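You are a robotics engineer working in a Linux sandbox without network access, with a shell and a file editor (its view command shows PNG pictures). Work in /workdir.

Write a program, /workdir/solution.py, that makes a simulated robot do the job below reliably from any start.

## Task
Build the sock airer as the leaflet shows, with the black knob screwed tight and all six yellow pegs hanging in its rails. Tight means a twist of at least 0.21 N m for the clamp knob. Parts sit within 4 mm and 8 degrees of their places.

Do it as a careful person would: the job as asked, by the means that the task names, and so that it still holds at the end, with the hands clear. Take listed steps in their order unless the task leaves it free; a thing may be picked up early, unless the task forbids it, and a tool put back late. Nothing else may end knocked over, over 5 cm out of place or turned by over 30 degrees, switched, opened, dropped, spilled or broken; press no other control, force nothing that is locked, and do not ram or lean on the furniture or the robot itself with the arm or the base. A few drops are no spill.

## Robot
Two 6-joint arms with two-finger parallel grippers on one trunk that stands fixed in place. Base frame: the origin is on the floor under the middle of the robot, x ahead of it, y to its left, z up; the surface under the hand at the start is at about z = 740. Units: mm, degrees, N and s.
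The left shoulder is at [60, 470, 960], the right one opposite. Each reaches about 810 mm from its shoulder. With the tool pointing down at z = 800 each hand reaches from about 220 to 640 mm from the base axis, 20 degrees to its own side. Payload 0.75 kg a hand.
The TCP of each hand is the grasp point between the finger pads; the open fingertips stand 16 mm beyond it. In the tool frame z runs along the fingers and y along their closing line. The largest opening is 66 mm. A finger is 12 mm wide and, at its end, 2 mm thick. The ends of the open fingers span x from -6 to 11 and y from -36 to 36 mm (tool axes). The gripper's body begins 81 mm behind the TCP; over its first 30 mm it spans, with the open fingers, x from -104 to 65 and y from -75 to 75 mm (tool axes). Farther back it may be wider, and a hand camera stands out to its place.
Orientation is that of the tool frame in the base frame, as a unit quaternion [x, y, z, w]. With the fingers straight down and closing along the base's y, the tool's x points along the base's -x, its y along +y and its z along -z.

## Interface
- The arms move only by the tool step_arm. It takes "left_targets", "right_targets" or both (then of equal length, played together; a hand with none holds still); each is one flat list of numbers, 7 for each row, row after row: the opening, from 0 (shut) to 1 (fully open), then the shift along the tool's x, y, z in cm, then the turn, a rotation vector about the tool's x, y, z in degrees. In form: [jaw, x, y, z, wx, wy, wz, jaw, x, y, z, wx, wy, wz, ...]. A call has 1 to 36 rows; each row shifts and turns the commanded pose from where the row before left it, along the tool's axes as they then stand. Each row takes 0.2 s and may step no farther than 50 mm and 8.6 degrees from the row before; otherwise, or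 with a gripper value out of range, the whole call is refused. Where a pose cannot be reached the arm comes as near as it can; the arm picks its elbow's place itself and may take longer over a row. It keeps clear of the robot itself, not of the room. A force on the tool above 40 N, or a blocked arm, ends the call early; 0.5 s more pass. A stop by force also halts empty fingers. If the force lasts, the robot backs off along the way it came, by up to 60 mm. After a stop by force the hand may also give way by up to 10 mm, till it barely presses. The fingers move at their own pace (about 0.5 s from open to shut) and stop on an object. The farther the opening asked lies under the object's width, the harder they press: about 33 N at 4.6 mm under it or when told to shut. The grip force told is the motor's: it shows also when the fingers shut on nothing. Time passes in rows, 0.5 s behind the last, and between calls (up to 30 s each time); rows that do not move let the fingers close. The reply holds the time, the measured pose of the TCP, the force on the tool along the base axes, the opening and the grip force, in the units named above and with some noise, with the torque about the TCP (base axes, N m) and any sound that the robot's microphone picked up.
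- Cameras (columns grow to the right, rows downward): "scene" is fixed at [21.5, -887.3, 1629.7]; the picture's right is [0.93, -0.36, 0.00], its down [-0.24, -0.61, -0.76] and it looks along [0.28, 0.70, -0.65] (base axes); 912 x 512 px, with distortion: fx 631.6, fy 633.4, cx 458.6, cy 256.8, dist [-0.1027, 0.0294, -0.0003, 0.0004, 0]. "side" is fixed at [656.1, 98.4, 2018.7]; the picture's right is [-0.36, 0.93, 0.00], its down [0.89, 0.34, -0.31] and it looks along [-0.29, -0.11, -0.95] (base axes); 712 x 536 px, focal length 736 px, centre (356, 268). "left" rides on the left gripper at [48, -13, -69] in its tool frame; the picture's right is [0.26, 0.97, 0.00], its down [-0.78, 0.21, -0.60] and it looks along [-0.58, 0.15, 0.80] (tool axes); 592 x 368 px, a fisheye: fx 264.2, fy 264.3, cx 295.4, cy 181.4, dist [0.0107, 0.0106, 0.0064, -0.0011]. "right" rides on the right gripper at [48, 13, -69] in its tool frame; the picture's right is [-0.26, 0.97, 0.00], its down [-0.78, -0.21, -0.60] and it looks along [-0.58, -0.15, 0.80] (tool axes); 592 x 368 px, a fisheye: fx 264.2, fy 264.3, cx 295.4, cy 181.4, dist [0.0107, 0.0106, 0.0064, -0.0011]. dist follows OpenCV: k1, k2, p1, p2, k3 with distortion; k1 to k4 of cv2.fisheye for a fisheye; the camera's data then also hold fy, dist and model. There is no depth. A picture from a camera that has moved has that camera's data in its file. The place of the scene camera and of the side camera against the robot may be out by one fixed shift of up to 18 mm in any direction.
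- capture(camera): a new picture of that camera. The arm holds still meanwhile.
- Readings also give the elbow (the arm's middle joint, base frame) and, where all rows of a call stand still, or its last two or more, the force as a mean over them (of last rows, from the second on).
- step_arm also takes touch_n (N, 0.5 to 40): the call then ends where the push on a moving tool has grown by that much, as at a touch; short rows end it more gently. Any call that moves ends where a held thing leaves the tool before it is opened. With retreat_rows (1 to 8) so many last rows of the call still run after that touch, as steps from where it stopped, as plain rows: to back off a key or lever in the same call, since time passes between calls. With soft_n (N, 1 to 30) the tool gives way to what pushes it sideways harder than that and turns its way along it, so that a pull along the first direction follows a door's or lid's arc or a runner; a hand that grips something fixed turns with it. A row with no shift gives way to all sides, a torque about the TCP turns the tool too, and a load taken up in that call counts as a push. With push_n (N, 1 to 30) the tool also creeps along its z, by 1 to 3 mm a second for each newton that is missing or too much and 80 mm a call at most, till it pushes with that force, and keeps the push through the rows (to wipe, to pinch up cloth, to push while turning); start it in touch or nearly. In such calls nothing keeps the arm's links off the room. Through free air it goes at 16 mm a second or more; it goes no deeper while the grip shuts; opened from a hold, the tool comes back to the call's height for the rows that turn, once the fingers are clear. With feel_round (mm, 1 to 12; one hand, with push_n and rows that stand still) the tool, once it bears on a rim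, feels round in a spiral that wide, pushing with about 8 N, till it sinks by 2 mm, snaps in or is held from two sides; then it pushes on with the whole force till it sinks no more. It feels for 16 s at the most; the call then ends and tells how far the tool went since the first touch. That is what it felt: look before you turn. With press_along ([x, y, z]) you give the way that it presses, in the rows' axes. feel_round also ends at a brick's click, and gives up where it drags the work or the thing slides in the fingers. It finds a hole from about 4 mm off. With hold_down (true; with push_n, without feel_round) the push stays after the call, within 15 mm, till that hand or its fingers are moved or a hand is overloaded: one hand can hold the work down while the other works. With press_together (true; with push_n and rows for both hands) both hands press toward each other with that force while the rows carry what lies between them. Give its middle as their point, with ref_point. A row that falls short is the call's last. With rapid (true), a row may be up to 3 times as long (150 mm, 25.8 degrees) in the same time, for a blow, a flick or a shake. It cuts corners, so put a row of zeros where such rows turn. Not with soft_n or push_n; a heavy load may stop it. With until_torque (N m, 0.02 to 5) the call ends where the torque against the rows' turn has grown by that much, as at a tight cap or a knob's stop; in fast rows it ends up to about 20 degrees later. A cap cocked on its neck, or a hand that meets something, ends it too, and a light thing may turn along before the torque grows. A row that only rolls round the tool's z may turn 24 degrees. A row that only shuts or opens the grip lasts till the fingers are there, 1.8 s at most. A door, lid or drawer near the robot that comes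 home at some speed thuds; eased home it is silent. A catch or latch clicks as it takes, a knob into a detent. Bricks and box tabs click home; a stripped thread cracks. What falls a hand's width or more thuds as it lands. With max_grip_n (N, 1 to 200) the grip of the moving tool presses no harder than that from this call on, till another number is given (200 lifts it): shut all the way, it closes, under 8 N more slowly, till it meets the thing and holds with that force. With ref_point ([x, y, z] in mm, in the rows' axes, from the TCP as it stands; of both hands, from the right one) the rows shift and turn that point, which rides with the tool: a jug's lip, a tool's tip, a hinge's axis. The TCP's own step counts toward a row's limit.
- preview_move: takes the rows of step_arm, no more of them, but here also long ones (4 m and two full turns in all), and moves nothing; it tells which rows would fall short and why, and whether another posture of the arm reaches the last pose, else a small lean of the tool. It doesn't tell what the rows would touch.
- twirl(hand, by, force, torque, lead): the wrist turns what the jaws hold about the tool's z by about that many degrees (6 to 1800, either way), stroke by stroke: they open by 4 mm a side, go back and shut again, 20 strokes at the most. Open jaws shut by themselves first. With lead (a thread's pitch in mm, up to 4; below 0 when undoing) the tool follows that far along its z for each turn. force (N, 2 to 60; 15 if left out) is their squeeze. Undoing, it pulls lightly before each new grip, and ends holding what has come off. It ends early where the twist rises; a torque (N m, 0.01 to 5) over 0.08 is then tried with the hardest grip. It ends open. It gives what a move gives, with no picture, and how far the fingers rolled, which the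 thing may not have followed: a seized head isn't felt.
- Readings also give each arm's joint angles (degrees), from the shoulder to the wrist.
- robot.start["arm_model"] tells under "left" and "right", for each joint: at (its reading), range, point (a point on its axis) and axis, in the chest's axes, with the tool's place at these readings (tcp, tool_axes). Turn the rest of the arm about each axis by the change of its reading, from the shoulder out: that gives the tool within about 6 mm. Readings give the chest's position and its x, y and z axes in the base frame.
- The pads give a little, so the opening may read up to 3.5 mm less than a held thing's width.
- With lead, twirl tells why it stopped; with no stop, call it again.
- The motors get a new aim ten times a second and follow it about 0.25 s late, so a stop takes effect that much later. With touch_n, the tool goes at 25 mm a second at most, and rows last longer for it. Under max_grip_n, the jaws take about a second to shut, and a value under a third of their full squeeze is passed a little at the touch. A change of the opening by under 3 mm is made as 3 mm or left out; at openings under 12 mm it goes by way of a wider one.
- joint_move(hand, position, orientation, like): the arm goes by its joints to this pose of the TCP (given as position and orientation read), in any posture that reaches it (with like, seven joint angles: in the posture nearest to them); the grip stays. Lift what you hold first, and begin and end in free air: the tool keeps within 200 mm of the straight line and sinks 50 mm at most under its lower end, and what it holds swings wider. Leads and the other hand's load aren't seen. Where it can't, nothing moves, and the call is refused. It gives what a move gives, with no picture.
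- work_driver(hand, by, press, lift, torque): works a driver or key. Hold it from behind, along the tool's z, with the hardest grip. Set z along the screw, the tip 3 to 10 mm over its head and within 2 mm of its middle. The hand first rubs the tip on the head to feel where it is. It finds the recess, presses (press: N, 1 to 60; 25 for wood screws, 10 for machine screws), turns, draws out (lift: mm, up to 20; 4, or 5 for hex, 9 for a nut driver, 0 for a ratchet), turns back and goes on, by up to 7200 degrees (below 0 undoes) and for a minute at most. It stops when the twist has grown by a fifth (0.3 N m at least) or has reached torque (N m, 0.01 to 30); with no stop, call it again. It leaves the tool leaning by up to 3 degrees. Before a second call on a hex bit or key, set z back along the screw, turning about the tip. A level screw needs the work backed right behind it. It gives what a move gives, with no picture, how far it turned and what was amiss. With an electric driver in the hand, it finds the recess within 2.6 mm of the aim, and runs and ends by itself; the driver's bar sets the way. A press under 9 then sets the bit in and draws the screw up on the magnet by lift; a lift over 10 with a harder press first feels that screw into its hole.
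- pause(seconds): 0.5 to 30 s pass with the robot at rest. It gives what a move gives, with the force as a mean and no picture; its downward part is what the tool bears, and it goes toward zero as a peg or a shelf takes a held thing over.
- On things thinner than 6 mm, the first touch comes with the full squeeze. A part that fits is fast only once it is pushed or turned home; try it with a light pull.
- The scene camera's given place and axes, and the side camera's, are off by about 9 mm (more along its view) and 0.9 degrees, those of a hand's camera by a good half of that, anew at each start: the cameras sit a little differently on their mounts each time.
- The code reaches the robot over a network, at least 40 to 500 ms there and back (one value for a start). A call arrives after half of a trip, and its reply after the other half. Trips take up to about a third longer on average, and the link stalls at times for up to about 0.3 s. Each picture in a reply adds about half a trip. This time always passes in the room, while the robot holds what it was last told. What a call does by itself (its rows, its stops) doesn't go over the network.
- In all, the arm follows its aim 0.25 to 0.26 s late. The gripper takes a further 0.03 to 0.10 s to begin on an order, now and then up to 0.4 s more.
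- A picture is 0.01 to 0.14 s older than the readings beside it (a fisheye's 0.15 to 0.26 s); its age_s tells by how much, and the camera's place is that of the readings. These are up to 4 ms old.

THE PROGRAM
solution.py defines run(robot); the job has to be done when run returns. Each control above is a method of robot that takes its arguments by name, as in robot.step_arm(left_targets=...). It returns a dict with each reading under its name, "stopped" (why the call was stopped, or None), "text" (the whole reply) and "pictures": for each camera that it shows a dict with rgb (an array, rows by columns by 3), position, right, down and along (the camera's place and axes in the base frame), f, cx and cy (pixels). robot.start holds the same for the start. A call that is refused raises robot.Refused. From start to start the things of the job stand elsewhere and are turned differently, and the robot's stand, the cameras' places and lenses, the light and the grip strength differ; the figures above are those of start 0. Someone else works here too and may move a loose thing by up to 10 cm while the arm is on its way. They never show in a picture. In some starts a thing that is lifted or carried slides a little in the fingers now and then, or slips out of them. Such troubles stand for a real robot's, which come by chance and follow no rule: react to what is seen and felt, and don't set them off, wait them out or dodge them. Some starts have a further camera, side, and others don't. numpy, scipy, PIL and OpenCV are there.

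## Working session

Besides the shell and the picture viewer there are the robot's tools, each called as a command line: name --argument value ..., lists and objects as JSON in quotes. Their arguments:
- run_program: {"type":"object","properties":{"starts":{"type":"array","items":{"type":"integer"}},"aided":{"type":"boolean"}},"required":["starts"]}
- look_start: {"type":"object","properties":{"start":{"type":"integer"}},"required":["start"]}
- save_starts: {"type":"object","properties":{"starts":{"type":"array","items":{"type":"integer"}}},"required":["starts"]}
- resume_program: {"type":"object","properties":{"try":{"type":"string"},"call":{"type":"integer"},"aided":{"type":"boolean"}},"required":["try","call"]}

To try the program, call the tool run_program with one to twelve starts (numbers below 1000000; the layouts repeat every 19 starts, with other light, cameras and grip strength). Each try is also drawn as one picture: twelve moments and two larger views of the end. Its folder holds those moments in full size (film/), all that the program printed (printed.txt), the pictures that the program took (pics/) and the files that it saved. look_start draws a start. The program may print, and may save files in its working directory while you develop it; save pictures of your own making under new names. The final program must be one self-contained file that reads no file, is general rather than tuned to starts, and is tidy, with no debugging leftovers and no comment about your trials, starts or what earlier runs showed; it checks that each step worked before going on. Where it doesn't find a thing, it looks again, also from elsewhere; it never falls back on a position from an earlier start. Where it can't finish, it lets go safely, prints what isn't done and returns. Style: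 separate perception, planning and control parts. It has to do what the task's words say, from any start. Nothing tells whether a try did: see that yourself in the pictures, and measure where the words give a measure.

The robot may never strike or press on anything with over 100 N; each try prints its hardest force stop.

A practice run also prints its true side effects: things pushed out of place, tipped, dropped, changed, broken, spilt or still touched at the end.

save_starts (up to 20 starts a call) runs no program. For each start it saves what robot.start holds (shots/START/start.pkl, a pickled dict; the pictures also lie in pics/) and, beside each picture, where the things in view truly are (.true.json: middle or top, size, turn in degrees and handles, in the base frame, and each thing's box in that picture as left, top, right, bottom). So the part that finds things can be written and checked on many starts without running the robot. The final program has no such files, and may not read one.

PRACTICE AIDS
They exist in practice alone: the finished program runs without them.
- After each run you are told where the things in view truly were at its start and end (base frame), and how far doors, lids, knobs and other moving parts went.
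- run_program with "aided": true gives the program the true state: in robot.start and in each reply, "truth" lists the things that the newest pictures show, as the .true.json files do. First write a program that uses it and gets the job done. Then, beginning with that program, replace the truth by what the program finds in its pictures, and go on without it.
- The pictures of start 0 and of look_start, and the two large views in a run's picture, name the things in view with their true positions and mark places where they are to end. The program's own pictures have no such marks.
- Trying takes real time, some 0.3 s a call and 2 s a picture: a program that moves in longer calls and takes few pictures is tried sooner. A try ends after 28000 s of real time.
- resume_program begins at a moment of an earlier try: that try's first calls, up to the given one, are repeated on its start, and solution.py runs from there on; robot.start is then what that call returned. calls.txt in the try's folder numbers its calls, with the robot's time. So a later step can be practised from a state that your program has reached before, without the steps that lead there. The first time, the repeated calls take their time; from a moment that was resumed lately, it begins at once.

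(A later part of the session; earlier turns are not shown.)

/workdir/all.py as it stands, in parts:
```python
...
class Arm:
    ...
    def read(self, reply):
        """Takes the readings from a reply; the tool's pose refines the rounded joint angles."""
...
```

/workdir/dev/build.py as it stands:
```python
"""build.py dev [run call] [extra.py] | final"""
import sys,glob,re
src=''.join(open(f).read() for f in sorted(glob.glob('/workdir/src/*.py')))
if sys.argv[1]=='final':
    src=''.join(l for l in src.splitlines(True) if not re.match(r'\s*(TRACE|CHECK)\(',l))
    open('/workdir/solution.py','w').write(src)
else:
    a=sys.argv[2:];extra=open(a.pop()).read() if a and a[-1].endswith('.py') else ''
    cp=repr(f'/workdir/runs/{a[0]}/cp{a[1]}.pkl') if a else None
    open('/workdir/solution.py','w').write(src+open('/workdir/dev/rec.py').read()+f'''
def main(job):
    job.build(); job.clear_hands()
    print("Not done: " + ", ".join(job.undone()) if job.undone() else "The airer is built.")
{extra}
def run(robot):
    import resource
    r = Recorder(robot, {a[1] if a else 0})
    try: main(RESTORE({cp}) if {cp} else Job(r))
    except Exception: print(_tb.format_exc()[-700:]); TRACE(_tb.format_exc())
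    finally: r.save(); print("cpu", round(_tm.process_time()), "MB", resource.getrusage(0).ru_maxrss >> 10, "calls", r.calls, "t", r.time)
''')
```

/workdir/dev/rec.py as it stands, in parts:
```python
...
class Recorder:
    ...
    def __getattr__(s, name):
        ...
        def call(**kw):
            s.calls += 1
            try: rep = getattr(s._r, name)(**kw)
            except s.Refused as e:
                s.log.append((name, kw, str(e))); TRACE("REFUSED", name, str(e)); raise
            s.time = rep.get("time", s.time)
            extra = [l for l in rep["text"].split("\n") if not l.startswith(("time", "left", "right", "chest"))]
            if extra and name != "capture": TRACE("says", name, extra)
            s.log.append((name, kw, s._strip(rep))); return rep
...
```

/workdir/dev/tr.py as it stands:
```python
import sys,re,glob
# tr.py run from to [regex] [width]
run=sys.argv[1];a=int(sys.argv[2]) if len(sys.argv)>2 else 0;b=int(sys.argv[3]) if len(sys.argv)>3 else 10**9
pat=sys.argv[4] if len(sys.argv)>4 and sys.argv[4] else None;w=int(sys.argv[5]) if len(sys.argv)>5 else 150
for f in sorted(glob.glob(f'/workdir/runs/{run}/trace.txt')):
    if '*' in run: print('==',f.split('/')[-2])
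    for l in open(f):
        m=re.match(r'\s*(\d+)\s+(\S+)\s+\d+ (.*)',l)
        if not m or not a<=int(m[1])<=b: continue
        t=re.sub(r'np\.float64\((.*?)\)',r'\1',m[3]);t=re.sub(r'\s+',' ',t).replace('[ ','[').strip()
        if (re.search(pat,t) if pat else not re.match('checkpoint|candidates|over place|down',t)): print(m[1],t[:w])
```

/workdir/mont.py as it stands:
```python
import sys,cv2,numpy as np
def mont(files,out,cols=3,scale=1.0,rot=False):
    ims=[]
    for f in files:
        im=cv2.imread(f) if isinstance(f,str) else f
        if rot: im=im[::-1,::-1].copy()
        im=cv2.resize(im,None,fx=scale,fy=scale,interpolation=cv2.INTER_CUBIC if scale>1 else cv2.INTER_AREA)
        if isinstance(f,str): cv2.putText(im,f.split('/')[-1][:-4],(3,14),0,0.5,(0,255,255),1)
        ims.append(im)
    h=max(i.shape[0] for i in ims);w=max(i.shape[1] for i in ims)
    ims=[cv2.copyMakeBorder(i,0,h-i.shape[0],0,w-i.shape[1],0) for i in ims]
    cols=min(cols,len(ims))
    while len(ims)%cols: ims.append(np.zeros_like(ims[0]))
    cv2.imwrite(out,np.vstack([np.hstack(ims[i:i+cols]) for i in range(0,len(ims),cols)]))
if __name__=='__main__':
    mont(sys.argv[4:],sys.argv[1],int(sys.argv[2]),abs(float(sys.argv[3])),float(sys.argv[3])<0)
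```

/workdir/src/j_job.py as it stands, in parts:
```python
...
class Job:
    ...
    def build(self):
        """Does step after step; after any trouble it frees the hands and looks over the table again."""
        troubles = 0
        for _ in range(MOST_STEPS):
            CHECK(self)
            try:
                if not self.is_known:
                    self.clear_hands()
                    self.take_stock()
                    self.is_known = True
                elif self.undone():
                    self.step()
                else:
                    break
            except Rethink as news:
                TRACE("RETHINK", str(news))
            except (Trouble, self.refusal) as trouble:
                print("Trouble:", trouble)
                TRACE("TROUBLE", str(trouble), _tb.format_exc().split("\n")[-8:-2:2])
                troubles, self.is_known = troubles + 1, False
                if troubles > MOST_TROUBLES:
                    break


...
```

```bash
cd /workdir; python dev/tr.py '024_start[48]' 0 2000 'RESULT|SEATED|TROUBLE|RETHINK|says|KNOB' 90 | cut -c1-100 | grep -v "no way to take"
```

```text
100 RESULT post 1 0 True right [57. 23. 87. -4. 68. 10.]
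105 SEATED post 1.09 0.64 [v016]
124 RESULT hub 2 0 True right [55. 21. 80. -2. 79. 99.]
129 SEATED hub -0.66 0.43 [v024]
139 TROUBLE the airer is not where it was [' ~~~~~~~~~~~~~~^^^^^^^^^^^^^^^^^^', ' watch_tower(
203 RESULT white rail 3 0 True right [46. 18. 86. 11. 75. -94.]
208 SEATED white rail 0.78 0.75 [v036]
245 RESULT red rail 4 0 True right [60. 5. 106. -9. 53. 15.]
250 SEATED red rail 0.00 0.79 [v047]
269 RESULT disc 5 0 True right [56. 17. 86. -1. 70. -38.]
274 SEATED disc -0.31 0.70 [v055]
293 RESULT knob 6 0 True right [57. 15. 86. -4. 69. -5.]
296 SEATED knob 6.91 0.62 [v062]
334 says step_arm ['stopped in row 8 (right hand): the torque grew by the amount asked; the co
344 KNOB 0.40 0.07 0.64
364 RESULT peg 7 0 False right [40. 22. 72. 0. 91. -93.]
374 RESULT peg 7 1 False right [41. 22. 71. 0. 91. -93.]
388 RESULT peg 7 2 False right [41. 26. 65. 0. 95. -94.]
400 RESULT peg 7 3 True right [44. 25. 69. -4. 90. -97.]
403 says step_arm ['heard: thud']
405 SEATED peg -0.05 0.27 [v084]
405 TROUBLE the peg is not in its seat [' ~~~~~~~~~^^^^^^', ' insert(arm, self.world, move.goa
451 TROUBLE the airer is not where it was [' ~~~~~~~~~~~~~~^^^^^^^^^^^^^^^^^^', ' watch_tower(
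460 TROUBLE the peg is not where it was [' ~~~~~~~~^^^^^^^^^^^^^^^^^^^', ' look_at(arm, world,
517 RESULT peg 8 0 True right [50. 27. 65. -3. 92. -94.]
520 says step_arm ['heard: thud']
522 SEATED peg 27.87 0.32 [v096]
522 TROUBLE the peg is not in its seat [' ~~~~~~~~~^^^^^^', ' insert(arm, self.world, move.goa
575 RESULT peg 7 0 True right [44. 25. 70. -4. 87. -99.]
578 says step_arm ['heard: thud']
580 SEATED peg 35.61 0.34 [v103]
580 RETHINK the peg is stuck above its seat
597 RESULT peg 12 0 True right [59. 12. 86. -3. 87. 105.]
598 says step_arm ['stops so far: 1, the hardest at 40 N', 'stopped in row 15 (right hand): th
599 says joint_move ['stops so far: 1, the hardest at 40 N']
600 says joint_move ['stops so far: 1, the hardest at 40 N']
601 says step_arm ['stops so far: 1, the hardest at 40 N']
602 says step_arm ['stops so far: 1, the hardest at 40 N']
603 SEATED peg -0.49 0.37 [v110]
604 says step_arm ['stops so far: 1, the hardest at 40 N']
605 says step_arm ['stops so far: 1, the hardest at 40 N']
607 says step_arm ['stops so far: 1, the hardest at 40 N']
608 says step_arm ['stops so far: 1, the hardest at 40 N']
609 says step_arm ['stops so far: 1, the hardest at 40 N']
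610 says step_arm ['stops so far: 1, the hardest at 40 N']
611 says step_arm ['stops so far: 1, the hardest at 40 N']
612 TROUBLE the airer is not where it was [' ~~~~~~~~~~~~~~^^^^^^^^^^^^^^^^^^', ' watch_tower(
613 says step_arm ['stops so far: 1, the hardest at 40 N']
614 says step_arm ['stops so far: 1, the hardest at 40 N']
616 says step_arm ['stops so far: 1, the hardest at 40 N']
617 says step_arm ['stops so far: 1, the hardest at 40 N']
618 says step_arm ['stops so far: 1, the hardest at 40 N']
619 says step_arm ['stops so far: 1, the hardest at 40 N']
621 says step_arm ['stops so far: 1, the hardest at 40 N']
622 says step_arm ['stops so far: 1, the hardest at 40 N']
623 says step_arm ['stops so far: 1, the hardest at 40 N']
625 says step_arm ['stops so far: 1, the hardest at 40 N']
627 says step_arm ['stops so far: 1, the hardest at 40 N']
629 says step_arm ['stops so far: 1, the hardest at 40 N']
631 says step_arm ['stops so far: 1, the hardest at 40 N']
633 says step_arm ['stops so far: 1, the hardest at 40 N']
635 says step_arm ['stops so far: 1, the hardest at 40 N']
637 says step_arm ['stops so far: 1, the hardest at 40 N']
639 says step_arm ['stops so far: 1, the hardest at 40 N']
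640 says step_arm ['stops so far: 1, the hardest at 40 N']
642 says step_arm ['stops so far: 1, the hardest at 40 N']
644 says step_arm ['stops so far: 1, the hardest at 40 N']
646 says step_arm ['stops so far: 1, the hardest at 40 N']
648 says step_arm ['stops so far: 1, the hardest at 40 N']
650 says step_arm ['stops so far: 1, the hardest at 40 N']
652 says step_arm ['stops so far: 1, the hardest at 40 N']
654 says step_arm ['stops so far: 1, the hardest at 40 N']
656 says step_arm ['stops so far: 1, the hardest at 40 N']
657 says step_arm ['stops so far: 1, the hardest at 40 N']
658 says step_arm ['stops so far: 1, the hardest at 40 N']
660 says step_arm ['stops so far: 1, the hardest at 40 N']
661 says step_arm ['stops so far: 1, the hardest at 40 N']
662 says step_arm ['stops so far: 1, the hardest at 40 N']
663 says step_arm ['stops so far: 1, the hardest at 40 N']
664 says step_arm ['stops so far: 1, the hardest at 40 N']
665 says step_arm ['stops so far: 1, the hardest at 40 N']
666 says step_arm ['stops so far: 1, the hardest at 40 N']
667 says step_arm ['stops so far: 1, the hardest at 40 N']
668 TROUBLE the airer is not where it was [' ~~~~~~~~~~~~~~^^^^^^^^^^^^^^^^^^', ' watch_tower(
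669 says step_arm ['stops so far: 1, the hardest at 40 N']
671 says step_arm ['stops so far: 1, the hardest at 40 N']
672 says step_arm ['stops so far: 1, the hardest at 40 N']
673 says step_arm ['stops so far: 1, the hardest at 40 N']
674 says step_arm ['stops so far: 1, the hardest at 40 N']
676 says step_arm ['stops so far: 1, the hardest at 40 N']
677 says step_arm ['stops so far: 1, the hardest at 40 N']
678 says step_arm ['stops so far: 1, the hardest at 40 N']
679 says step_arm ['stops so far: 1, the hardest at 40 N']
681 says step_arm ['stops so far: 1, the hardest at 40 N']
683 says step_arm ['stops so far: 1, the hardest at 40 N']
685 says step_arm ['stops so far: 1, the hardest at 40 N']
687 says step_arm ['stops so far: 1, the hardest at 40 N']
689 says step_arm ['stops so far: 1, the hardest at 40 N']
691 says step_arm ['stops so far: 1, the hardest at 40 N']
693 says step_arm ['stops so far: 1, the hardest at 40 N']
695 says step_arm ['stops so far: 1, the hardest at 40 N']
696 says step_arm ['stops so far: 1, the hardest at 40 N']
698 says step_arm ['stops so far: 1, the hardest at 40 N']
700 says step_arm ['stops so far: 1, the hardest at 40 N']
702 says step_arm ['stops so far: 1, the hardest at 40 N']
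704 says step_arm ['stops so far: 1, the hardest at 40 N']
706 says step_arm ['stops so far: 1, the hardest at 40 N']
708 says step_arm ['stops so far: 1, the hardest at 40 N']
710 says step_arm ['stops so far: 1, the hardest at 40 N']
712 says step_arm ['stops so far: 1, the hardest at 40 N']
713 says step_arm ['stops so far: 1, the hardest at 40 N']
715 says step_arm ['stops so far: 1, the hardest at 40 N']
717 says step_arm ['stops so far: 1, the hardest at 40 N']
719 says step_arm ['stops so far: 1, the hardest at 40 N']
720 says step_arm ['stops so far: 1, the hardest at 40 N']
722 says step_arm ['stops so far: 1, the hardest at 40 N']
723 says step_arm ['stops so far: 1, the hardest at 40 N']
725 says step_arm ['stops so far: 1, the hardest at 40 N']
726 says step_arm ['stops so far: 1, the hardest at 40 N']
728 says step_arm ['stops so far: 1, the hardest at 40 N']
729 says step_arm ['stops so far: 1, the hardest at 40 N']
730 says step_arm ['stops so far: 1, the hardest at 40 N']
731 says step_arm ['stops so far: 1, the hardest at 40 N']
732 says step_arm ['stops so far: 1, the hardest at 40 N']
734 says step_arm ['stops so far: 1, the hardest at 40 N']
736 says step_arm ['stops so far: 1, the hardest at 40 N']
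738 says step_arm ['stops so far: 1, the hardest at 40 N']
739 says step_arm ['stops so far: 1, the hardest at 40 N']
740 says step_arm ['stops so far: 1, the hardest at 40 N']
742 says step_arm ['stops so far: 1, the hardest at 40 N']
743 RESULT peg 7 0 True right [47. 31. 58. -12. 96. 85.]
744 says step_arm ['stops so far: 1, the hardest at 40 N']
745 says joint_move ['stops so far: 1, the hardest at 40 N']
746 says step_arm ['heard: thud', 'stops so far: 1, the hardest at 40 N']
747 says step_arm ['stops so far: 1, the hardest at 40 N']
748 SEATED peg 8.33 0.29 [v126]
748 TROUBLE the peg is not in its seat [' ~~~~~~~~~^^^^^^', ' insert(arm, self.world, move.goa
749 says step_arm ['stops so far: 1, the hardest at 40 N']
750 says step_arm ['stops so far: 1, the hardest at 40 N']
751 says step_arm ['stops so far: 1, the hardest at 40 N']
753 says step_arm ['stops so far: 1, the hardest at 40 N']
755 says step_arm ['stops so far: 1, the hardest at 40 N']
757 says step_arm ['stops so far: 1, the hardest at 40 N']
759 says step_arm ['stops so far: 1, the hardest at 40 N']
761 says step_arm ['stops so far: 1, the hardest at 40 N']
763 says step_arm ['stops so far: 1, the hardest at 40 N']
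765 says step_arm ['stops so far: 1, the hardest at 40 N']
767 says step_arm ['stops so far: 1, the hardest at 40 N']
768 says step_arm ['stops so far: 1, the hardest at 40 N']
770 says step_arm ['stops so far: 1, the hardest at 40 N']
772 says step_arm ['stops so far: 1, the hardest at 40 N']
774 says step_arm ['stops so far: 1, the hardest at 40 N']
776 says step_arm ['stops so far: 1, the hardest at 40 N']
778 says step_arm ['stops so far: 1, the hardest at 40 N']
780 says step_arm ['stops so far: 1, the hardest at 40 N']
782 says step_arm ['stops so far: 1, the hardest at 40 N']
784 says step_arm ['stops so far: 1, the hardest at 40 N']
785 says step_arm ['stops so far: 1, the hardest at 40 N']
787 says step_arm ['stops so far: 1, the hardest at 40 N']
789 says step_arm ['stops so far: 1, the hardest at 40 N']
791 says step_arm ['stops so far: 1, the hardest at 40 N']
793 says step_arm ['stops so far: 1, the hardest at 40 N']
795 says step_arm ['stops so far: 1, the hardest at 40 N']
796 says step_arm ['stops so far: 1, the hardest at 40 N']
798 says step_arm ['stops so far: 1, the hardest at 40 N']
799 says step_arm ['stops so far: 1, the hardest at 40 N']
800 says step_arm ['stops so far: 1, the hardest at 40 N']
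802 says step_arm ['stops so far: 1, the hardest at 40 N']
804 says step_arm ['stops so far: 1, the hardest at 40 N']
806 says step_arm ['stops so far: 1, the hardest at 40 N']
808 says step_arm ['stops so far: 1, the hardest at 40 N']
810 says step_arm ['stops so far: 1, the hardest at 40 N']
812 says step_arm ['stops so far: 1, the hardest at 40 N']
814 says step_arm ['stops so far: 1, the hardest at 40 N']
816 says step_arm ['stops so far: 1, the hardest at 40 N']
817 says step_arm ['stops so far: 1, the hardest at 40 N']
819 says step_arm ['stops so far: 1, the hardest at 40 N']
821 says step_arm ['stops so far: 1, the hardest at 40 N']
823 says step_arm ['stops so far: 1, the hardest at 40 N']
825 says step_arm ['stops so far: 1, the hardest at 40 N']
827 says step_arm ['stops so far: 1, the hardest at 40 N']
829 says step_arm ['stops so far: 1, the hardest at 40 N']
831 says step_arm ['stops so far: 1, the hardest at 40 N']
833 says step_arm ['stops so far: 1, the hardest at 40 N']
834 says step_arm ['stops so far: 1, the hardest at 40 N']
835 says step_arm ['stops so far: 1, the hardest at 40 N']
837 says step_arm ['stops so far: 1, the hardest at 40 N']
839 says step_arm ['stops so far: 1, the hardest at 40 N']
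841 says step_arm ['stops so far: 1, the hardest at 40 N']
843 says step_arm ['stops so far: 1, the hardest at 40 N']
845 says step_arm ['stops so far: 1, the hardest at 40 N']
847 says step_arm ['stops so far: 1, the hardest at 40 N']
849 says step_arm ['stops so far: 1, the hardest at 40 N']
851 says step_arm ['stops so far: 1, the hardest at 40 N']
852 says step_arm ['stops so far: 1, the hardest at 40 N']
854 says step_arm ['stops so far: 1, the hardest at 40 N']
856 says step_arm ['stops so far: 1, the hardest at 40 N']
858 says step_arm ['stops so far: 1, the hardest at 40 N']
860 says step_arm ['stops so far: 1, the hardest at 40 N']
862 says step_arm ['stops so far: 1, the hardest at 40 N']
864 says step_arm ['stops so far: 1, the hardest at 40 N']
866 says step_arm ['stops so far: 1, the hardest at 40 N']
868 says step_arm ['stops so far: 1, the hardest at 40 N']
869 says step_arm ['stops so far: 1, the hardest at 40 N']
870 says step_arm ['stops so far: 1, the hardest at 40 N']
872 says step_arm ['stops so far: 1, the hardest at 40 N']
873 says step_arm ['stops so far: 1, the hardest at 40 N']
874 says step_arm ['stops so far: 1, the hardest at 40 N']
875 says step_arm ['stops so far: 1, the hardest at 40 N']
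876 says step_arm ['stops so far: 1, the hardest at 40 N']
877 says step_arm ['stops so far: 1, the hardest at 40 N']
879 says step_arm ['stops so far: 1, the hardest at 40 N']
880 says step_arm ['stops so far: 1, the hardest at 40 N']
881 says step_arm ['stops so far: 1, the hardest at 40 N']
882 says step_arm ['stops so far: 1, the hardest at 40 N']
883 says step_arm ['stops so far: 1, the hardest at 40 N']
885 says step_arm ['stops so far: 1, the hardest at 40 N']
886 says step_arm ['stops so far: 1, the hardest at 40 N']
888 says step_arm ['stops so far: 1, the hardest at 40 N']
889 says step_arm ['stops so far: 1, the hardest at 40 N']
890 says step_arm ['stops so far: 1, the hardest at 40 N']
891 says step_arm ['stops so far: 1, the hardest at 40 N']
892 says step_arm ['stops so far: 1, the hardest at 40 N']
893 says step_arm ['stops so far: 1, the hardest at 40 N']
894 TROUBLE the airer is not where it was [' ~~~~~~~~~~~~~~^^^^^^^^^^^^^^^^^^', ' watch_tower(
895 says step_arm ['stops so far: 1, the hardest at 40 N']
896 says step_arm ['stops so far: 1, the hardest at 40 N']
898 says step_arm ['stops so far: 1, the hardest at 40 N']
899 says step_arm ['stops so far: 1, the hardest at 40 N']
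900 says step_arm ['stops so far: 1, the hardest at 40 N']
901 says step_arm ['stops so far: 1, the hardest at 40 N']
902 says step_arm ['stops so far: 1, the hardest at 40 N']
903 says step_arm ['stops so far: 1, the hardest at 40 N']
905 says step_arm ['stops so far: 1, the hardest at 40 N']
906 says step_arm ['stops so far: 1, the hardest at 40 N']
907 says step_arm ['stops so far: 1, the hardest at 40 N']
909 says step_arm ['stops so far: 1, the hardest at 40 N']
911 says step_arm ['stops so far: 1, the hardest at 40 N']
913 says step_arm ['stops so far: 1, the hardest at 40 N']
915 says step_arm ['stops so far: 1, the hardest at 40 N']
917 says step_arm ['stops so far: 1, the hardest at 40 N']
919 says step_arm ['stops so far: 1, the hardest at 40 N']
921 says step_arm ['stops so far: 1, the hardest at 40 N']
923 says step_arm ['stops so far: 1, the hardest at 40 N']
924 says step_arm ['stops so far: 1, the hardest at 40 N']
926 says step_arm ['stops so far: 1, the hardest at 40 N']
928 says step_arm ['stops so far: 1, the hardest at 40 N']
930 says step_arm ['stops so far: 1, the hardest at 40 N']
932 says step_arm ['stops so far: 1, the hardest at 40 N']
934 says step_arm ['stops so far: 1, the hardest at 40 N']
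936 says step_arm ['stops so far: 1, the hardest at 40 N']
938 says step_arm ['stops so far: 1, the hardest at 40 N']
940 says step_arm ['stops so far: 1, the hardest at 40 N']
941 says step_arm ['stops so far: 1, the hardest at 40 N']
942 says step_arm ['stops so far: 1, the hardest at 40 N']
< truncated lines 256-684 >
... N']
728 says step_arm ['stops so far: 2, the hardest at 42 N']
729 SEATED peg 0.32 0.69 [v131]
730 says step_arm ['stops so far: 2, the hardest at 42 N']
731 says step_arm ['stops so far: 2, the hardest at 42 N']
732 says step_arm ['stops so far: 2, the hardest at 42 N']
734 says step_arm ['stops so far: 2, the hardest at 42 N']
735 says step_arm ['stops so far: 2, the hardest at 42 N']
736 says step_arm ['stops so far: 2, the hardest at 42 N']
737 says step_arm ['stops so far: 2, the hardest at 42 N']
738 says step_arm ['stops so far: 2, the hardest at 42 N']
740 says step_arm ['stops so far: 2, the hardest at 42 N']
742 says step_arm ['stops so far: 2, the hardest at 42 N']
744 says step_arm ['stops so far: 2, the hardest at 42 N']
745 says step_arm ['stops so far: 2, the hardest at 42 N']
746 says step_arm ['stops so far: 2, the hardest at 42 N']
747 says step_arm ['stops so far: 2, the hardest at 42 N']
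748 says step_arm ['stops so far: 2, the hardest at 42 N']
749 says step_arm ['stops so far: 2, the hardest at 42 N']
750 RESULT peg 7 0 False right [52. 25. 68. 15. 72. -15.]
751 says step_arm ['stops so far: 2, the hardest at 42 N']
753 says step_arm ['stops so far: 2, the hardest at 42 N']
755 says step_arm ['stops so far: 2, the hardest at 42 N']
756 says step_arm ['stops so far: 2, the hardest at 42 N']
757 says step_arm ['stops so far: 2, the hardest at 42 N']
758 says step_arm ['stops so far: 2, the hardest at 42 N']
759 says step_arm ['stops so far: 2, the hardest at 42 N']
760 RESULT peg 7 1 False right [58. 21. 74. 3. 64. -14.]
761 says step_arm ['stops so far: 2, the hardest at 42 N']
763 says step_arm ['stops so far: 2, the hardest at 42 N']
765 says step_arm ['stops so far: 2, the hardest at 42 N']
767 says step_arm ['stops so far: 2, the hardest at 42 N']
768 says step_arm ['stops so far: 2, the hardest at 42 N']
770 says step_arm ['stops so far: 2, the hardest at 42 N']
771 RESULT peg 7 2 True right [53. 17. 85. 14. 52. -19.]
772 says step_arm ['stops so far: 2, the hardest at 42 N']
773 says joint_move ['stops so far: 2, the hardest at 42 N']
774 says step_arm ['stops so far: 2, the hardest at 42 N']
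775 says step_arm ['stops so far: 2, the hardest at 42 N']
776 SEATED peg 0.74 0.60 [v146]
777 says step_arm ['stops so far: 2, the hardest at 42 N']
778 says step_arm ['stops so far: 2, the hardest at 42 N']
780 says step_arm ['stops so far: 2, the hardest at 42 N']
781 says step_arm ['stops so far: 2, the hardest at 42 N']
782 says step_arm ['stops so far: 2, the hardest at 42 N']
783 says step_arm ['stops so far: 2, the hardest at 42 N']
784 says step_arm ['stops so far: 2, the hardest at 42 N']
786 says step_arm ['stops so far: 2, the hardest at 42 N']
788 says step_arm ['stops so far: 2, the hardest at 42 N']
790 says step_arm ['stops so far: 2, the hardest at 42 N']
791 says step_arm ['stops so far: 2, the hardest at 42 N']
793 says step_arm ['stops so far: 2, the hardest at 42 N']
794 RESULT peg 8 0 True right [56. 28. 69. 10. 57. -16.]
795 says step_arm ['stops so far: 2, the hardest at 42 N']
796 says joint_move ['stops so far: 2, the hardest at 42 N']
797 says step_arm ['stops so far: 2, the hardest at 42 N']
798 says step_arm ['stops so far: 2, the hardest at 42 N']
799 SEATED peg -1.23 0.68 [v154]
800 says step_arm ['stops so far: 2, the hardest at 42 N']
801 says step_arm ['stops so far: 2, the hardest at 42 N']
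802 says step_arm ['stops so far: 2, the hardest at 42 N']
804 says step_arm ['stops so far: 2, the hardest at 42 N']
805 says step_arm ['stops so far: 2, the hardest at 42 N']
806 says step_arm ['stops so far: 2, the hardest at 42 N']
807 says step_arm ['stops so far: 2, the hardest at 42 N']
808 says step_arm ['stops so far: 2, the hardest at 42 N']
810 says step_arm ['stops so far: 2, the hardest at 42 N']
812 says step_arm ['stops so far: 2, the hardest at 42 N']
813 says step_arm ['stops so far: 2, the hardest at 42 N']
815 says step_arm ['stops so far: 2, the hardest at 42 N']
816 RESULT peg 9 0 True left [-26. 18. 93. -48. 70. -78.]
817 says step_arm ['stops so far: 2, the hardest at 42 N']
818 says joint_move ['stops so far: 2, the hardest at 42 N']
819 says step_arm ['stops so far: 2, the hardest at 42 N']
820 says step_arm ['stops so far: 2, the hardest at 42 N']
821 SEATED peg 0.28 0.71 [v161]
822 says step_arm ['stops so far: 2, the hardest at 42 N']
823 says step_arm ['stops so far: 2, the hardest at 42 N']
824 says step_arm ['stops so far: 2, the hardest at 42 N']
826 says step_arm ['stops so far: 2, the hardest at 42 N']
827 says step_arm ['stops so far: 2, the hardest at 42 N']
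828 says step_arm ['stops so far: 2, the hardest at 42 N']
829 says step_arm ['stops so far: 2, the hardest at 42 N']
830 says step_arm ['stops so far: 2, the hardest at 42 N']
832 says step_arm ['stops so far: 2, the hardest at 42 N']
833 says step_arm ['stops so far: 2, the hardest at 42 N']
834 says step_arm ['stops so far: 2, the hardest at 42 N']
835 says step_arm ['stops so far: 2, the hardest at 42 N']
836 says step_arm ['stops so far: 2, the hardest at 42 N']
838 says step_arm ['stops so far: 2, the hardest at 42 N']
839 says step_arm ['stops so far: 2, the hardest at 42 N']
840 says step_arm ['stops so far: 2, the hardest at 42 N']
842 says step_arm ['stops so far: 2, the hardest at 42 N']
843 says step_arm ['stops so far: 2, the hardest at 42 N']
844 says step_arm ['stops so far: 2, the hardest at 42 N']
845 says step_arm ['stops so far: 2, the hardest at 42 N']
846 says step_arm ['stops so far: 2, the hardest at 42 N']
848 says step_arm ['stops so far: 2, the hardest at 42 N']
849 says step_arm ['stops so far: 2, the hardest at 42 N']
850 says step_arm ['stops so far: 2, the hardest at 42 N']
851 says step_arm ['stops so far: 2, the hardest at 42 N']
853 says step_arm ['stops so far: 2, the hardest at 42 N']
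854 says step_arm ['stops so far: 2, the hardest at 42 N']
855 says step_arm ['stops so far: 2, the hardest at 42 N']
856 says step_arm ['stops so far: 2, the hardest at 42 N']
858 says step_arm ['stops so far: 2, the hardest at 42 N']
860 says step_arm ['stops so far: 2, the hardest at 42 N']
862 says step_arm ['stops so far: 2, the hardest at 42 N']
864 says step_arm ['stops so far: 2, the hardest at 42 N']
866 says step_arm ['stops so far: 2, the hardest at 42 N']
868 says step_arm ['stops so far: 2, the hardest at 42 N']
870 says step_arm ['stops so far: 2, the hardest at 42 N']
872 says step_arm ['stops so far: 2, the hardest at 42 N']
873 says step_arm ['stops so far: 2, the hardest at 42 N']
875 says step_arm ['stops so far: 2, the hardest at 42 N']
877 says step_arm ['stops so far: 2, the hardest at 42 N']
879 says step_arm ['stops so far: 2, the hardest at 42 N']
881 says step_arm ['stops so far: 2, the hardest at 42 N']
883 says step_arm ['stops so far: 2, the hardest at 42 N']
885 says step_arm ['stops so far: 2, the hardest at 42 N']
887 says step_arm ['stops so far: 2, the hardest at 42 N']
889 says step_arm ['stops so far: 2, the hardest at 42 N']
890 says step_arm ['stops so far: 2, the hardest at 42 N']
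891 says step_arm ['stops so far: 2, the hardest at 42 N']
893 says step_arm ['stops so far: 2, the hardest at 42 N']
895 says step_arm ['stops so far: 2, the hardest at 42 N']
897 says step_arm ['stops so far: 2, the hardest at 42 N']
899 says step_arm ['stops so far: 2, the hardest at 42 N']
901 says step_arm ['stops so far: 2, the hardest at 42 N']
903 says step_arm ['stops so far: 2, the hardest at 42 N']
905 says step_arm ['stops so far: 2, the hardest at 42 N']
907 says step_arm ['stops so far: 2, the hardest at 42 N']
908 says step_arm ['stops so far: 2, the hardest at 42 N']
910 says step_arm ['stops so far: 2, the hardest at 42 N']
912 says step_arm ['stops so far: 2, the hardest at 42 N']
914 says step_arm ['stops so far: 2, the hardest at 42 N']
916 says step_arm ['stops so far: 2, the hardest at 42 N']
918 says step_arm ['stops so far: 2, the hardest at 42 N']
920 says step_arm ['stops so far: 2, the hardest at 42 N']
922 says step_arm ['stops so far: 2, the hardest at 42 N']
924 says step_arm ['stops so far: 2, the hardest at 42 N']
925 says step_arm ['stops so far: 2, the hardest at 42 N']
926 says step_arm ['stops so far: 2, the hardest at 42 N']
928 says step_arm ['stops so far: 2, the hardest at 42 N']
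930 says step_arm ['stops so far: 2, the hardest at 42 N']
932 says step_arm ['stops so far: 2, the hardest at 42 N']
934 says step_arm ['stops so far: 2, the hardest at 42 N']
936 says step_arm ['stops so far: 2, the hardest at 42 N']
938 says step_arm ['stops so far: 2, the hardest at 42 N']
940 says step_arm ['stops so far: 2, the hardest at 42 N']
942 says step_arm ['stops so far: 2, the hardest at 42 N']
943 says step_arm ['stops so far: 2, the hardest at 42 N']
945 says step_arm ['stops so far: 2, the hardest at 42 N']
947 says step_arm ['stops so far: 2, the hardest at 42 N']
949 says step_arm ['stops so far: 2, the hardest at 42 N']
951 says step_arm ['stops so far: 2, the hardest at 42 N']
953 says step_arm ['stops so far: 2, the hardest at 42 N']
955 says step_arm ['stops so far: 2, the hardest at 42 N']
957 says step_arm ['stops so far: 2, the hardest at 42 N']
959 says step_arm ['stops so far: 2, the hardest at 42 N']
960 says step_arm ['stops so far: 2, the hardest at 42 N']
961 says step_arm ['stops so far: 2, the hardest at 42 N']
963 says step_arm ['stops so far: 2, the hardest at 42 N']
965 says step_arm ['stops so far: 2, the hardest at 42 N']
967 says step_arm ['stops so far: 2, the hardest at 42 N']
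969 says step_arm ['stops so far: 2, the hardest at 42 N']
971 says step_arm ['stops so far: 2, the hardest at 42 N']
973 says step_arm ['stops so far: 2, the hardest at 42 N']
975 says step_arm ['stops so far: 2, the hardest at 42 N']
977 says step_arm ['stops so far: 2, the hardest at 42 N']
978 says step_arm ['stops so far: 2, the hardest at 42 N']
980 says step_arm ['stops so far: 2, the hardest at 42 N']
982 says step_arm ['stops so far: 2, the hardest at 42 N']
984 says step_arm ['stops so far: 2, the hardest at 42 N']
986 says step_arm ['stops so far: 2, the hardest at 42 N']
988 says step_arm ['stops so far: 2, the hardest at 42 N']
990 says step_arm ['stops so far: 2, the hardest at 42 N']
992 says step_arm ['stops so far: 2, the hardest at 42 N']
994 says step_arm ['stops so far: 2, the hardest at 42 N']
995 says step_arm ['stops so far: 2, the hardest at 42 N']
996 says step_arm ['stops so far: 2, the hardest at 42 N']
998 says step_arm ['stops so far: 2, the hardest at 42 N']
1000 says step_arm ['stops so far: 2, the hardest at 42 N']
1002 says step_arm ['stops so far: 2, the hardest at 42 N']
1004 says step_arm ['stops so far: 2, the hardest at 42 N']
1006 says step_arm ['stops so far: 2, the hardest at 42 N']
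1008 says step_arm ['stops so far: 2, the hardest at 42 N']
1010 says step_arm ['stops so far: 2, the hardest at 42 N']
1012 says step_arm ['stops so far: 2, the hardest at 42 N']
1013 says step_arm ['stops so far: 2, the hardest at 42 N']
1015 says step_arm ['stops so far: 2, the hardest at 42 N']
1017 says step_arm ['stops so far: 2, the hardest at 42 N']
1019 says step_arm ['stops so far: 2, the hardest at 42 N']
1021 says step_arm ['stops so far: 2, the hardest at 42 N']
1023 says step_arm ['stops so far: 2, the hardest at 42 N']
1025 says step_arm ['stops so far: 2, the hardest at 42 N']
1027 says step_arm ['stops so far: 2, the hardest at 42 N']
1029 says step_arm ['stops so far: 2, the hardest at 42 N']
1030 says step_arm ['stops so far: 2, the hardest at 42 N']
1031 says step_arm ['stops so far: 2, the hardest at 42 N']
1033 says step_arm ['stops so far: 2, the hardest at 42 N']
1035 says step_arm ['stops so far: 2, the hardest at 42 N']
1037 says step_arm ['stops so far: 2, the hardest at 42 N']
1039 says step_arm ['stops so far: 2, the hardest at 42 N']
1041 says step_arm ['stops so far: 2, the hardest at 42 N']
1043 says step_arm ['stops so far: 2, the hardest at 42 N']
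1045 says step_arm ['stops so far: 2, the hardest at 42 N']
1047 says step_arm ['stops so far: 2, the hardest at 42 N']
1048 says step_arm ['stops so far: 2, the hardest at 42 N']
1050 says step_arm ['stops so far: 2, the hardest at 42 N']
1052 says step_arm ['stops so far: 2, the hardest at 42 N']
1054 says step_arm ['stops so far: 2, the hardest at 42 N']
1056 says step_arm ['stops so far: 2, the hardest at 42 N']
1058 says step_arm ['stops so far: 2, the hardest at 42 N']
1060 says step_arm ['stops so far: 2, the hardest at 42 N']
1062 says step_arm ['stops so far: 2, the hardest at 42 N']
1064 says step_arm ['stops so far: 2, the hardest at 42 N']
1065 says step_arm ['stops so far: 2, the hardest at 42 N']
1066 says step_arm ['stops so far: 2, the hardest at 42 N']
1068 says step_arm ['stops so far: 2, the hardest at 42 N']
1070 says step_arm ['stops so far: 2, the hardest at 42 N']
1072 says step_arm ['stops so far: 2, the hardest at 42 N']
1074 says step_arm ['stops so far: 2, the hardest at 42 N']
1076 says step_arm ['stops so far: 2, the hardest at 42 N']
1078 says step_arm ['stops so far: 2, the hardest at 42 N']
1080 says step_arm ['stops so far: 2, the hardest at 42 N']
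1082 says step_arm ['stops so far: 2, the hardest at 42 N']
1083 says step_arm ['stops so far: 2, the hardest at 42 N']
1085 says step_arm ['stops so far: 2, the hardest at 42 N']
1087 says step_arm ['stops so far: 2, the hardest at 42 N']
1089 says step_arm ['stops so far: 2, the hardest at 42 N']
1091 says step_arm ['stops so far: 2, the hardest at 42 N']
1093 says step_arm ['stops so far: 2, the hardest at 42 N']
1095 says step_arm ['stops so far: 2, the hardest at 42 N']
1097 says step_arm ['stops so far: 2, the hardest at 42 N']
1099 says step_arm ['stops so far: 2, the hardest at 42 N']
1100 says step_arm ['stops so far: 2, the hardest at 42 N']
1101 says step_arm ['stops so far: 2, the hardest at 42 N']
1103 says step_arm ['stops so far: 2, the hardest at 42 N']
1105 says step_arm ['stops so far: 2, the hardest at 42 N']
1107 says step_arm ['stops so far: 2, the hardest at 42 N']
1109 says step_arm ['stops so far: 2, the hardest at 42 N']
1111 says step_arm ['stops so far: 2, the hardest at 42 N']
1113 says step_arm ['stops so far: 2, the hardest at 42 N']
1115 says step_arm ['stops so far: 2, the hardest at 42 N']
1117 says step_arm ['stops so far: 2, the hardest at 42 N']
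1118 says step_arm ['stops so far: 2, the hardest at 42 N']
1120 says step_arm ['stops so far: 2, the hardest at 42 N']
1122 says step_arm ['stops so far: 2, the hardest at 42 N']
1124 says step_arm ['stops so far: 2, the hardest at 42 N']
1126 says step_arm ['stops so far: 2, the hardest at 42 N']
1128 says step_arm ['stops so far: 2, the hardest at 42 N']
1130 says step_arm ['stops so far: 2, the hardest at 42 N']
1132 says step_arm ['stops so far: 2, the hardest at 42 N']
1134 says step_arm ['stops so far: 2, the hardest at 42 N']
```

```bash
cd /workdir; python - <<'E'
s=open('dev/tr.py').read()
s=s.replace("print(m[1],t[:w])","""
            if 'stops so far' in t and 'stopped' not in t and 'heard' not in t: continue
            n+=1
            if n<=cap: print(m[1],t[:w])
if n>cap: print('...',n-cap,'more')""").replace("for f in sorted","n=0;cap=int(sys.argv[6]) if len(sys.argv)>6 else 60\nfor f in sorted")
open('dev/tr.py','w').write(s)
s=open('dev/rec.py').read()
s=s.replace('("time", "left", "right", "chest")','("time", "left", "right", "chest", "stops so far")').replace('''_tb.format_exc()''','_tb.format_exc()')
open('dev/rec.py','w').write(s)
s=open('src/j_job.py').read()
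s=s.replace('''_tb.format_exc().split("\\n")[-8:-2:2])''','''[f.name for f in _tb.extract_tb(trouble.__traceback__)][2:])''')
open('src/j_job.py','w').write(s)
E
python mont.py view/a.png 2 0.75 runs/024_start2/v078.jpg runs/024_start2/v080.jpg runs/024_start2/v081.jpg runs/024_start2/v103.jpg
```

```text
(no output)
```

View /workdir/view/a.png

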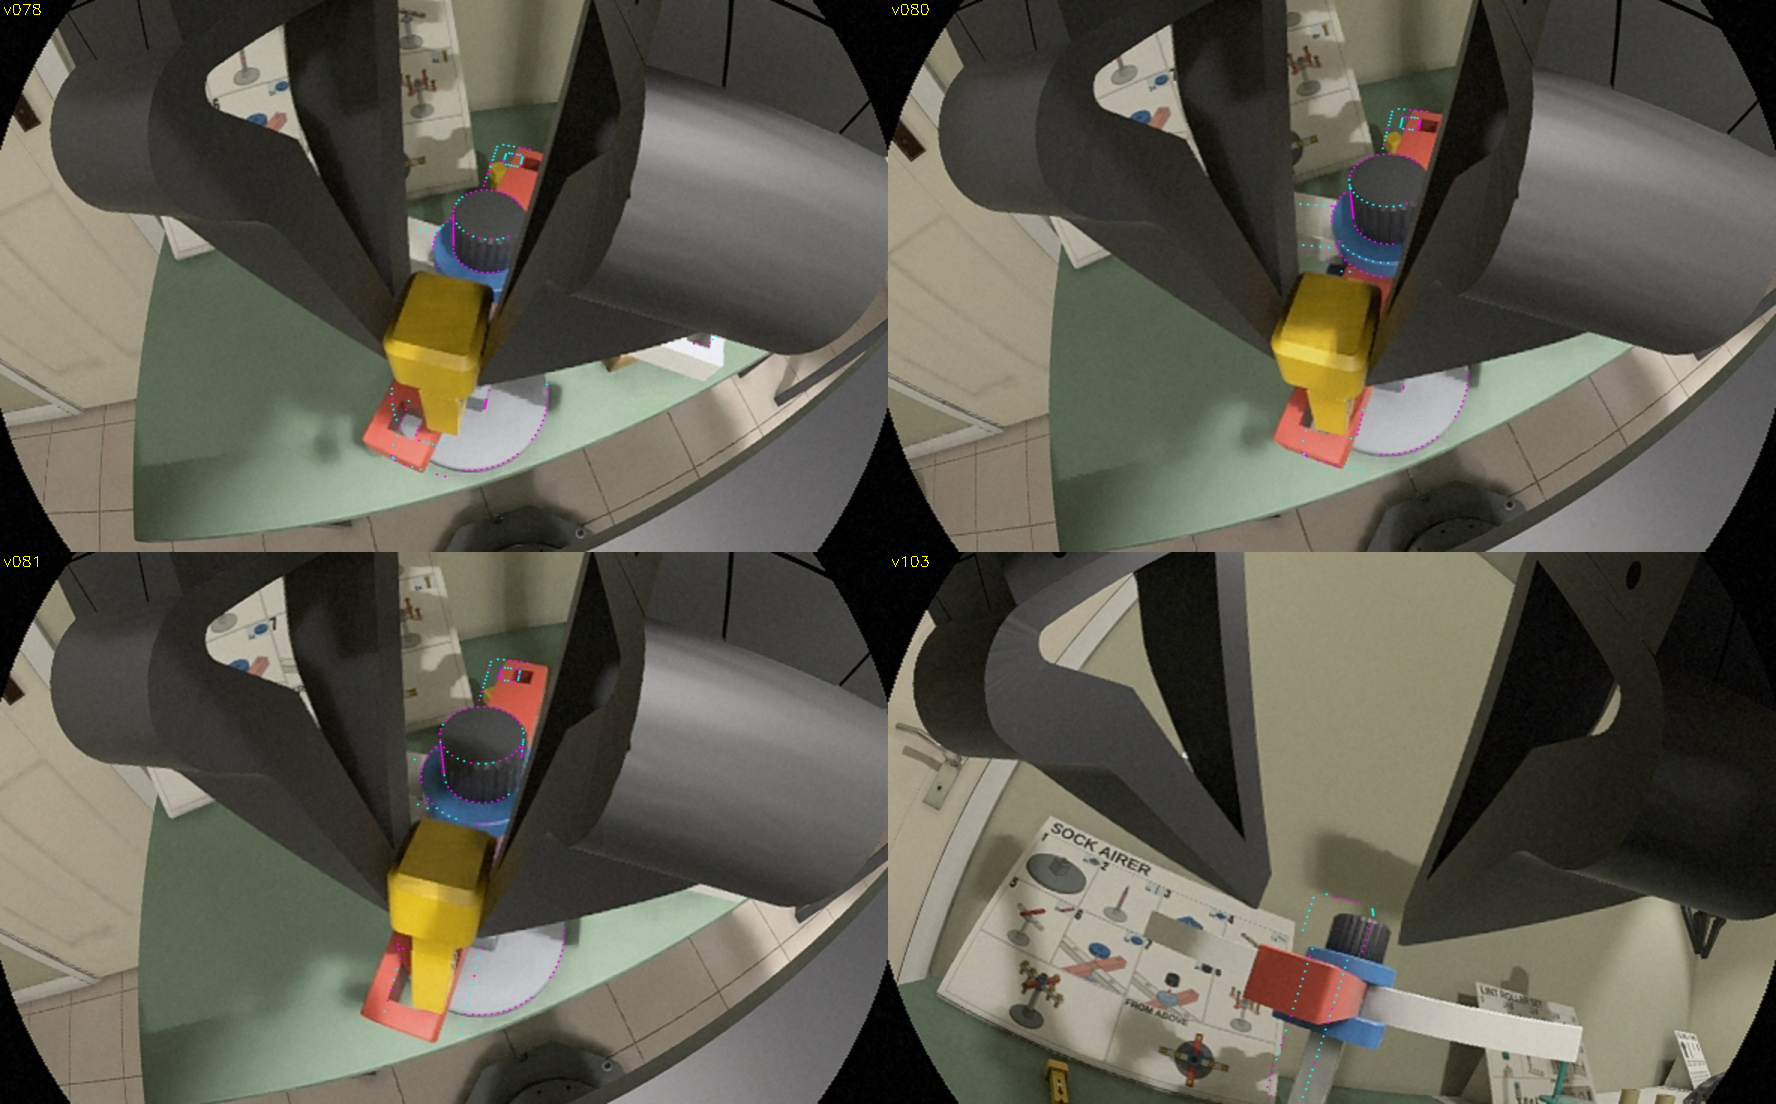

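```bash
cd /workdir; python dev/tr.py 024_start8 0 520 'RESULT|SEATED|TROUBLE|RETHINK|says|KNOB|direct|relay|look at post|gripped post|stock' 110 45; python dev/tr.py 024_start4 128 140 '' 110;  python dev/tr.py 024_start2 780 783 '' 110
```

```text
37 stock [] [('base', [510.0, 30.0, 766.0], 96, 1.0), ('hub', [559.0, -107.0, 746.0], 46, 1.0), ('disc', [352.0, 
37 relay for knob 6 [357.77 26.2 ] 9.13 left [504. 354.]
54 relay for disc 5 [351.52 107.79] 10.13 left [594. 336.]
92 relay for peg 9 [379.99 199.89] 8.71 left [432. 354.]
106 relay for peg 11 [350.44 -75.25] 14.40 left [558. 120.]
120 relay for peg 11 [475.74 -167.18] 20.01 right [486. 102.]
124 RETHINK the peg lies differently
124 relay for peg 11 [477.95 -167.82] 21.08 right [342. 192.]
140 relay for peg 11 [455.26 -265.12] 19.84 right [486. 102.]
143 RETHINK the peg lies differently
143 relay for peg 11 [458.72 -264.59] 21.87 right [432. -24.]
146 RETHINK the peg lies differently
146 relay for peg 11 [455.51 -263.9 ] 21.91 right [432. -24.]
161 direct post 1 [566.67 -252.23] 9.00 right
161 relay for post 1 [566.67 -252.23] 11.07 right [342. -24.]
164 look at post 0.66 [1.32 -0.15 0.25 -0.15 0.03 2.15] [v026]
169 gripped post 17.10 18 [-0.45 0.43 -0.78 0.02 0.15 0.22]
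172 TROUBLE the airer is not where it was [' ~~~~~~~~~~~~~~^^^^^^^^^^^^^^^^^^', ' watch_tower(arm, world, WIDE)', 
179 look at post 0.66 [3.27 0.28 -0.02 0.03 0. 2.6 ] [v029]
215 stock [] [('hub', [559.0, -108.0, 746.0], 46, 1.0), ('red rail', [513.0, 182.0, 749.0], 9, 1.0), ('white rail'
215 direct post 1 [468.33 -276.02] 8.64 right
218 look at post 0.63 [2.69 0.97 0.15 0.06 -0.01 3.91] [v030]
221 gripped post 17.10 18 [-0.08 0.2 -0.42 0.16 0.01 0.04]
224 TROUBLE the airer is not where it was [' ~~~~~~~~~~~~~~^^^^^^^^^^^^^^^^^^', ' watch_tower(arm, world, WIDE)', 
231 look at post 0.60 [-1.76 0.91 0.32 0.06 0.02 0.33] [v033]
267 stock [] [('hub', [559.0, -108.0, 746.0], 46, 1.0), ('red rail', [514.0, 181.0, 749.0], 9, 1.0), ('white rail'
267 direct post 1 [466.11 -273.76] 8.64 right
270 look at post 0.65 [4.4 0.76 0.19 0.03 0.01 5.18] [v034]
273 gripped post 17.10 18 [-1.45 1.89 -2.15 -0.42 0.01 0.09]
276 TROUBLE the airer is not where it was [' ~~~~~~~~~~~~~~^^^^^^^^^^^^^^^^^^', ' watch_tower(arm, world, WIDE)', 
284 look at post 0.18 [-2.22 -0.62 -0.28 0.03 -0. -6.08] [v037]
284 TROUBLE the post is not where it was [' ~~~~~~~~^^^^^^^^^^^^^^^^^^^', ' look_at(arm, world, thing)', ' File "s
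320 stock [] [('hub', [560.0, -108.0, 746.0], 46, 1.0), ('red rail', [513.0, 181.0, 749.0], 9, 1.0), ('white rail'
320 direct post 1 [481.01 -135.04] inf left
320 relay for post 1 [481.01 -135.04] 22.06 right [378. -474.]
323 look at post 0.46 [-0.92 0.88 -0.47 0.01 0.36 0.01] [v038]
326 gripped post 17.10 18 [-0.32 -0.56 0.75 0.12 0.06 -0.12]
333 says step_arm ['stops so far: 1, the hardest at 42 N', 'stopped in row 4 (right hand): the force on the tool p
334 TROUBLE stopped in row 4 (right hand): the force on the tool passed its limit at 42 N (the readings are from a
343 look at post 0.64 [5.23 0.46 0.01 0.02 -2.2 0. ] [v041]
379 stock [] [('red rail', [514.0, 181.0, 749.0], 9, 1.0), ('white rail', [450.0, 277.0, 749.0], 169, 1.0), ('peg'
379 direct post 1 [341.92 -372.76] inf left
379 relay for post 1 [341.92 -372.76] 18.20 right [378. -24.]
382 look at post 0.57 [-0.59 0.01 3.08 0.01 0.36 0. ] [v042]
386 says step_arm ['stops so far: 2, the hardest at 42 N', 'stopped in row 1 (right hand): the force on the tool p
... 18 more
129 watch [0.38 1.73 0.94] ba 0.67/133.6 po 0.49/132.7 [v023]
129 SEATED hub -0.66 0.43 [v024]
129 direct white rail 3 [411.72 144.12] 6.93 left
133 look at white rail 0.76 [-2.04 -1.35 0.5 -0.01 0.01 -0.05] [v025]
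136 gripped white rail 24.20 25 [0.04 0.36 0.18 -0.05 0. 0.36]
139 load white rail 0.71 [0.99 0.06 -1.08 0.1 -0.04 0.55]
139 watch [0. 0. 0.] [v026]
139 TROUBLE the airer is not where it was [' ~~~~~~~~~~~~~~^^^^^^^^^^^^^^^^^^', ' watch_tower(arm, world, WIDE)', 
782 watch [0. 1.04 0.46] ba 0.74/58.5 hu 0.33/53.8 wh 0.64/52.3 re 0.73/143.3 di 0.66/54.2 kn 0.59/54.2 [v154]
782 SEATED peg 0.66 0.76 [v155]
782 direct peg 10 [509.87 210.66] inf left
782 relay for peg 10 [509.87 210.66] inf None None
782 free peg [] []
782 TROUBLE no way to take the peg [' ~~~~~~~~~~~~~^^^^^^', ' self.free(move.thing, lambda others: taking_costs(mo
```

```bash
cd /workdir; python dev/tr.py 024_start8 69 92 'look|slid|site' 110; python mont.py view/a.png 3 0.5 runs/024_start8/v027.jpg runs/024_start8/v037.jpg runs/024_start8/v039.jpg runs/024_start8/v042.jpg runs/024_start4/v026.jpg runs/024_start8/v009.jpg
```

```text
71 look at base 0.64 [-0.65 1.13 0.33 0.01 0.07 0.75] [v007]
77 slid None [6.75 10.55 1.3 1.36 -0.95 -0.59] [10.9 -9.4 -15.8]
81 look at base 0.56 [0.26 0.82 0.27 0.43 0.12 -0.14] [v008]
81 slide 2.27 left
84 look at base 0.65 [1.38 -1.53 0.11 -0.22 0.02 0.75] [v009]
88 slid None [0.65 0.62 8.06 0.95 -0.7 -0.16] [-9. 11.3 -8.5]
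92 look at base 0.63 [0.08 -0.53 -0.08 0.06 -0.11 -0.56] [v010]
```

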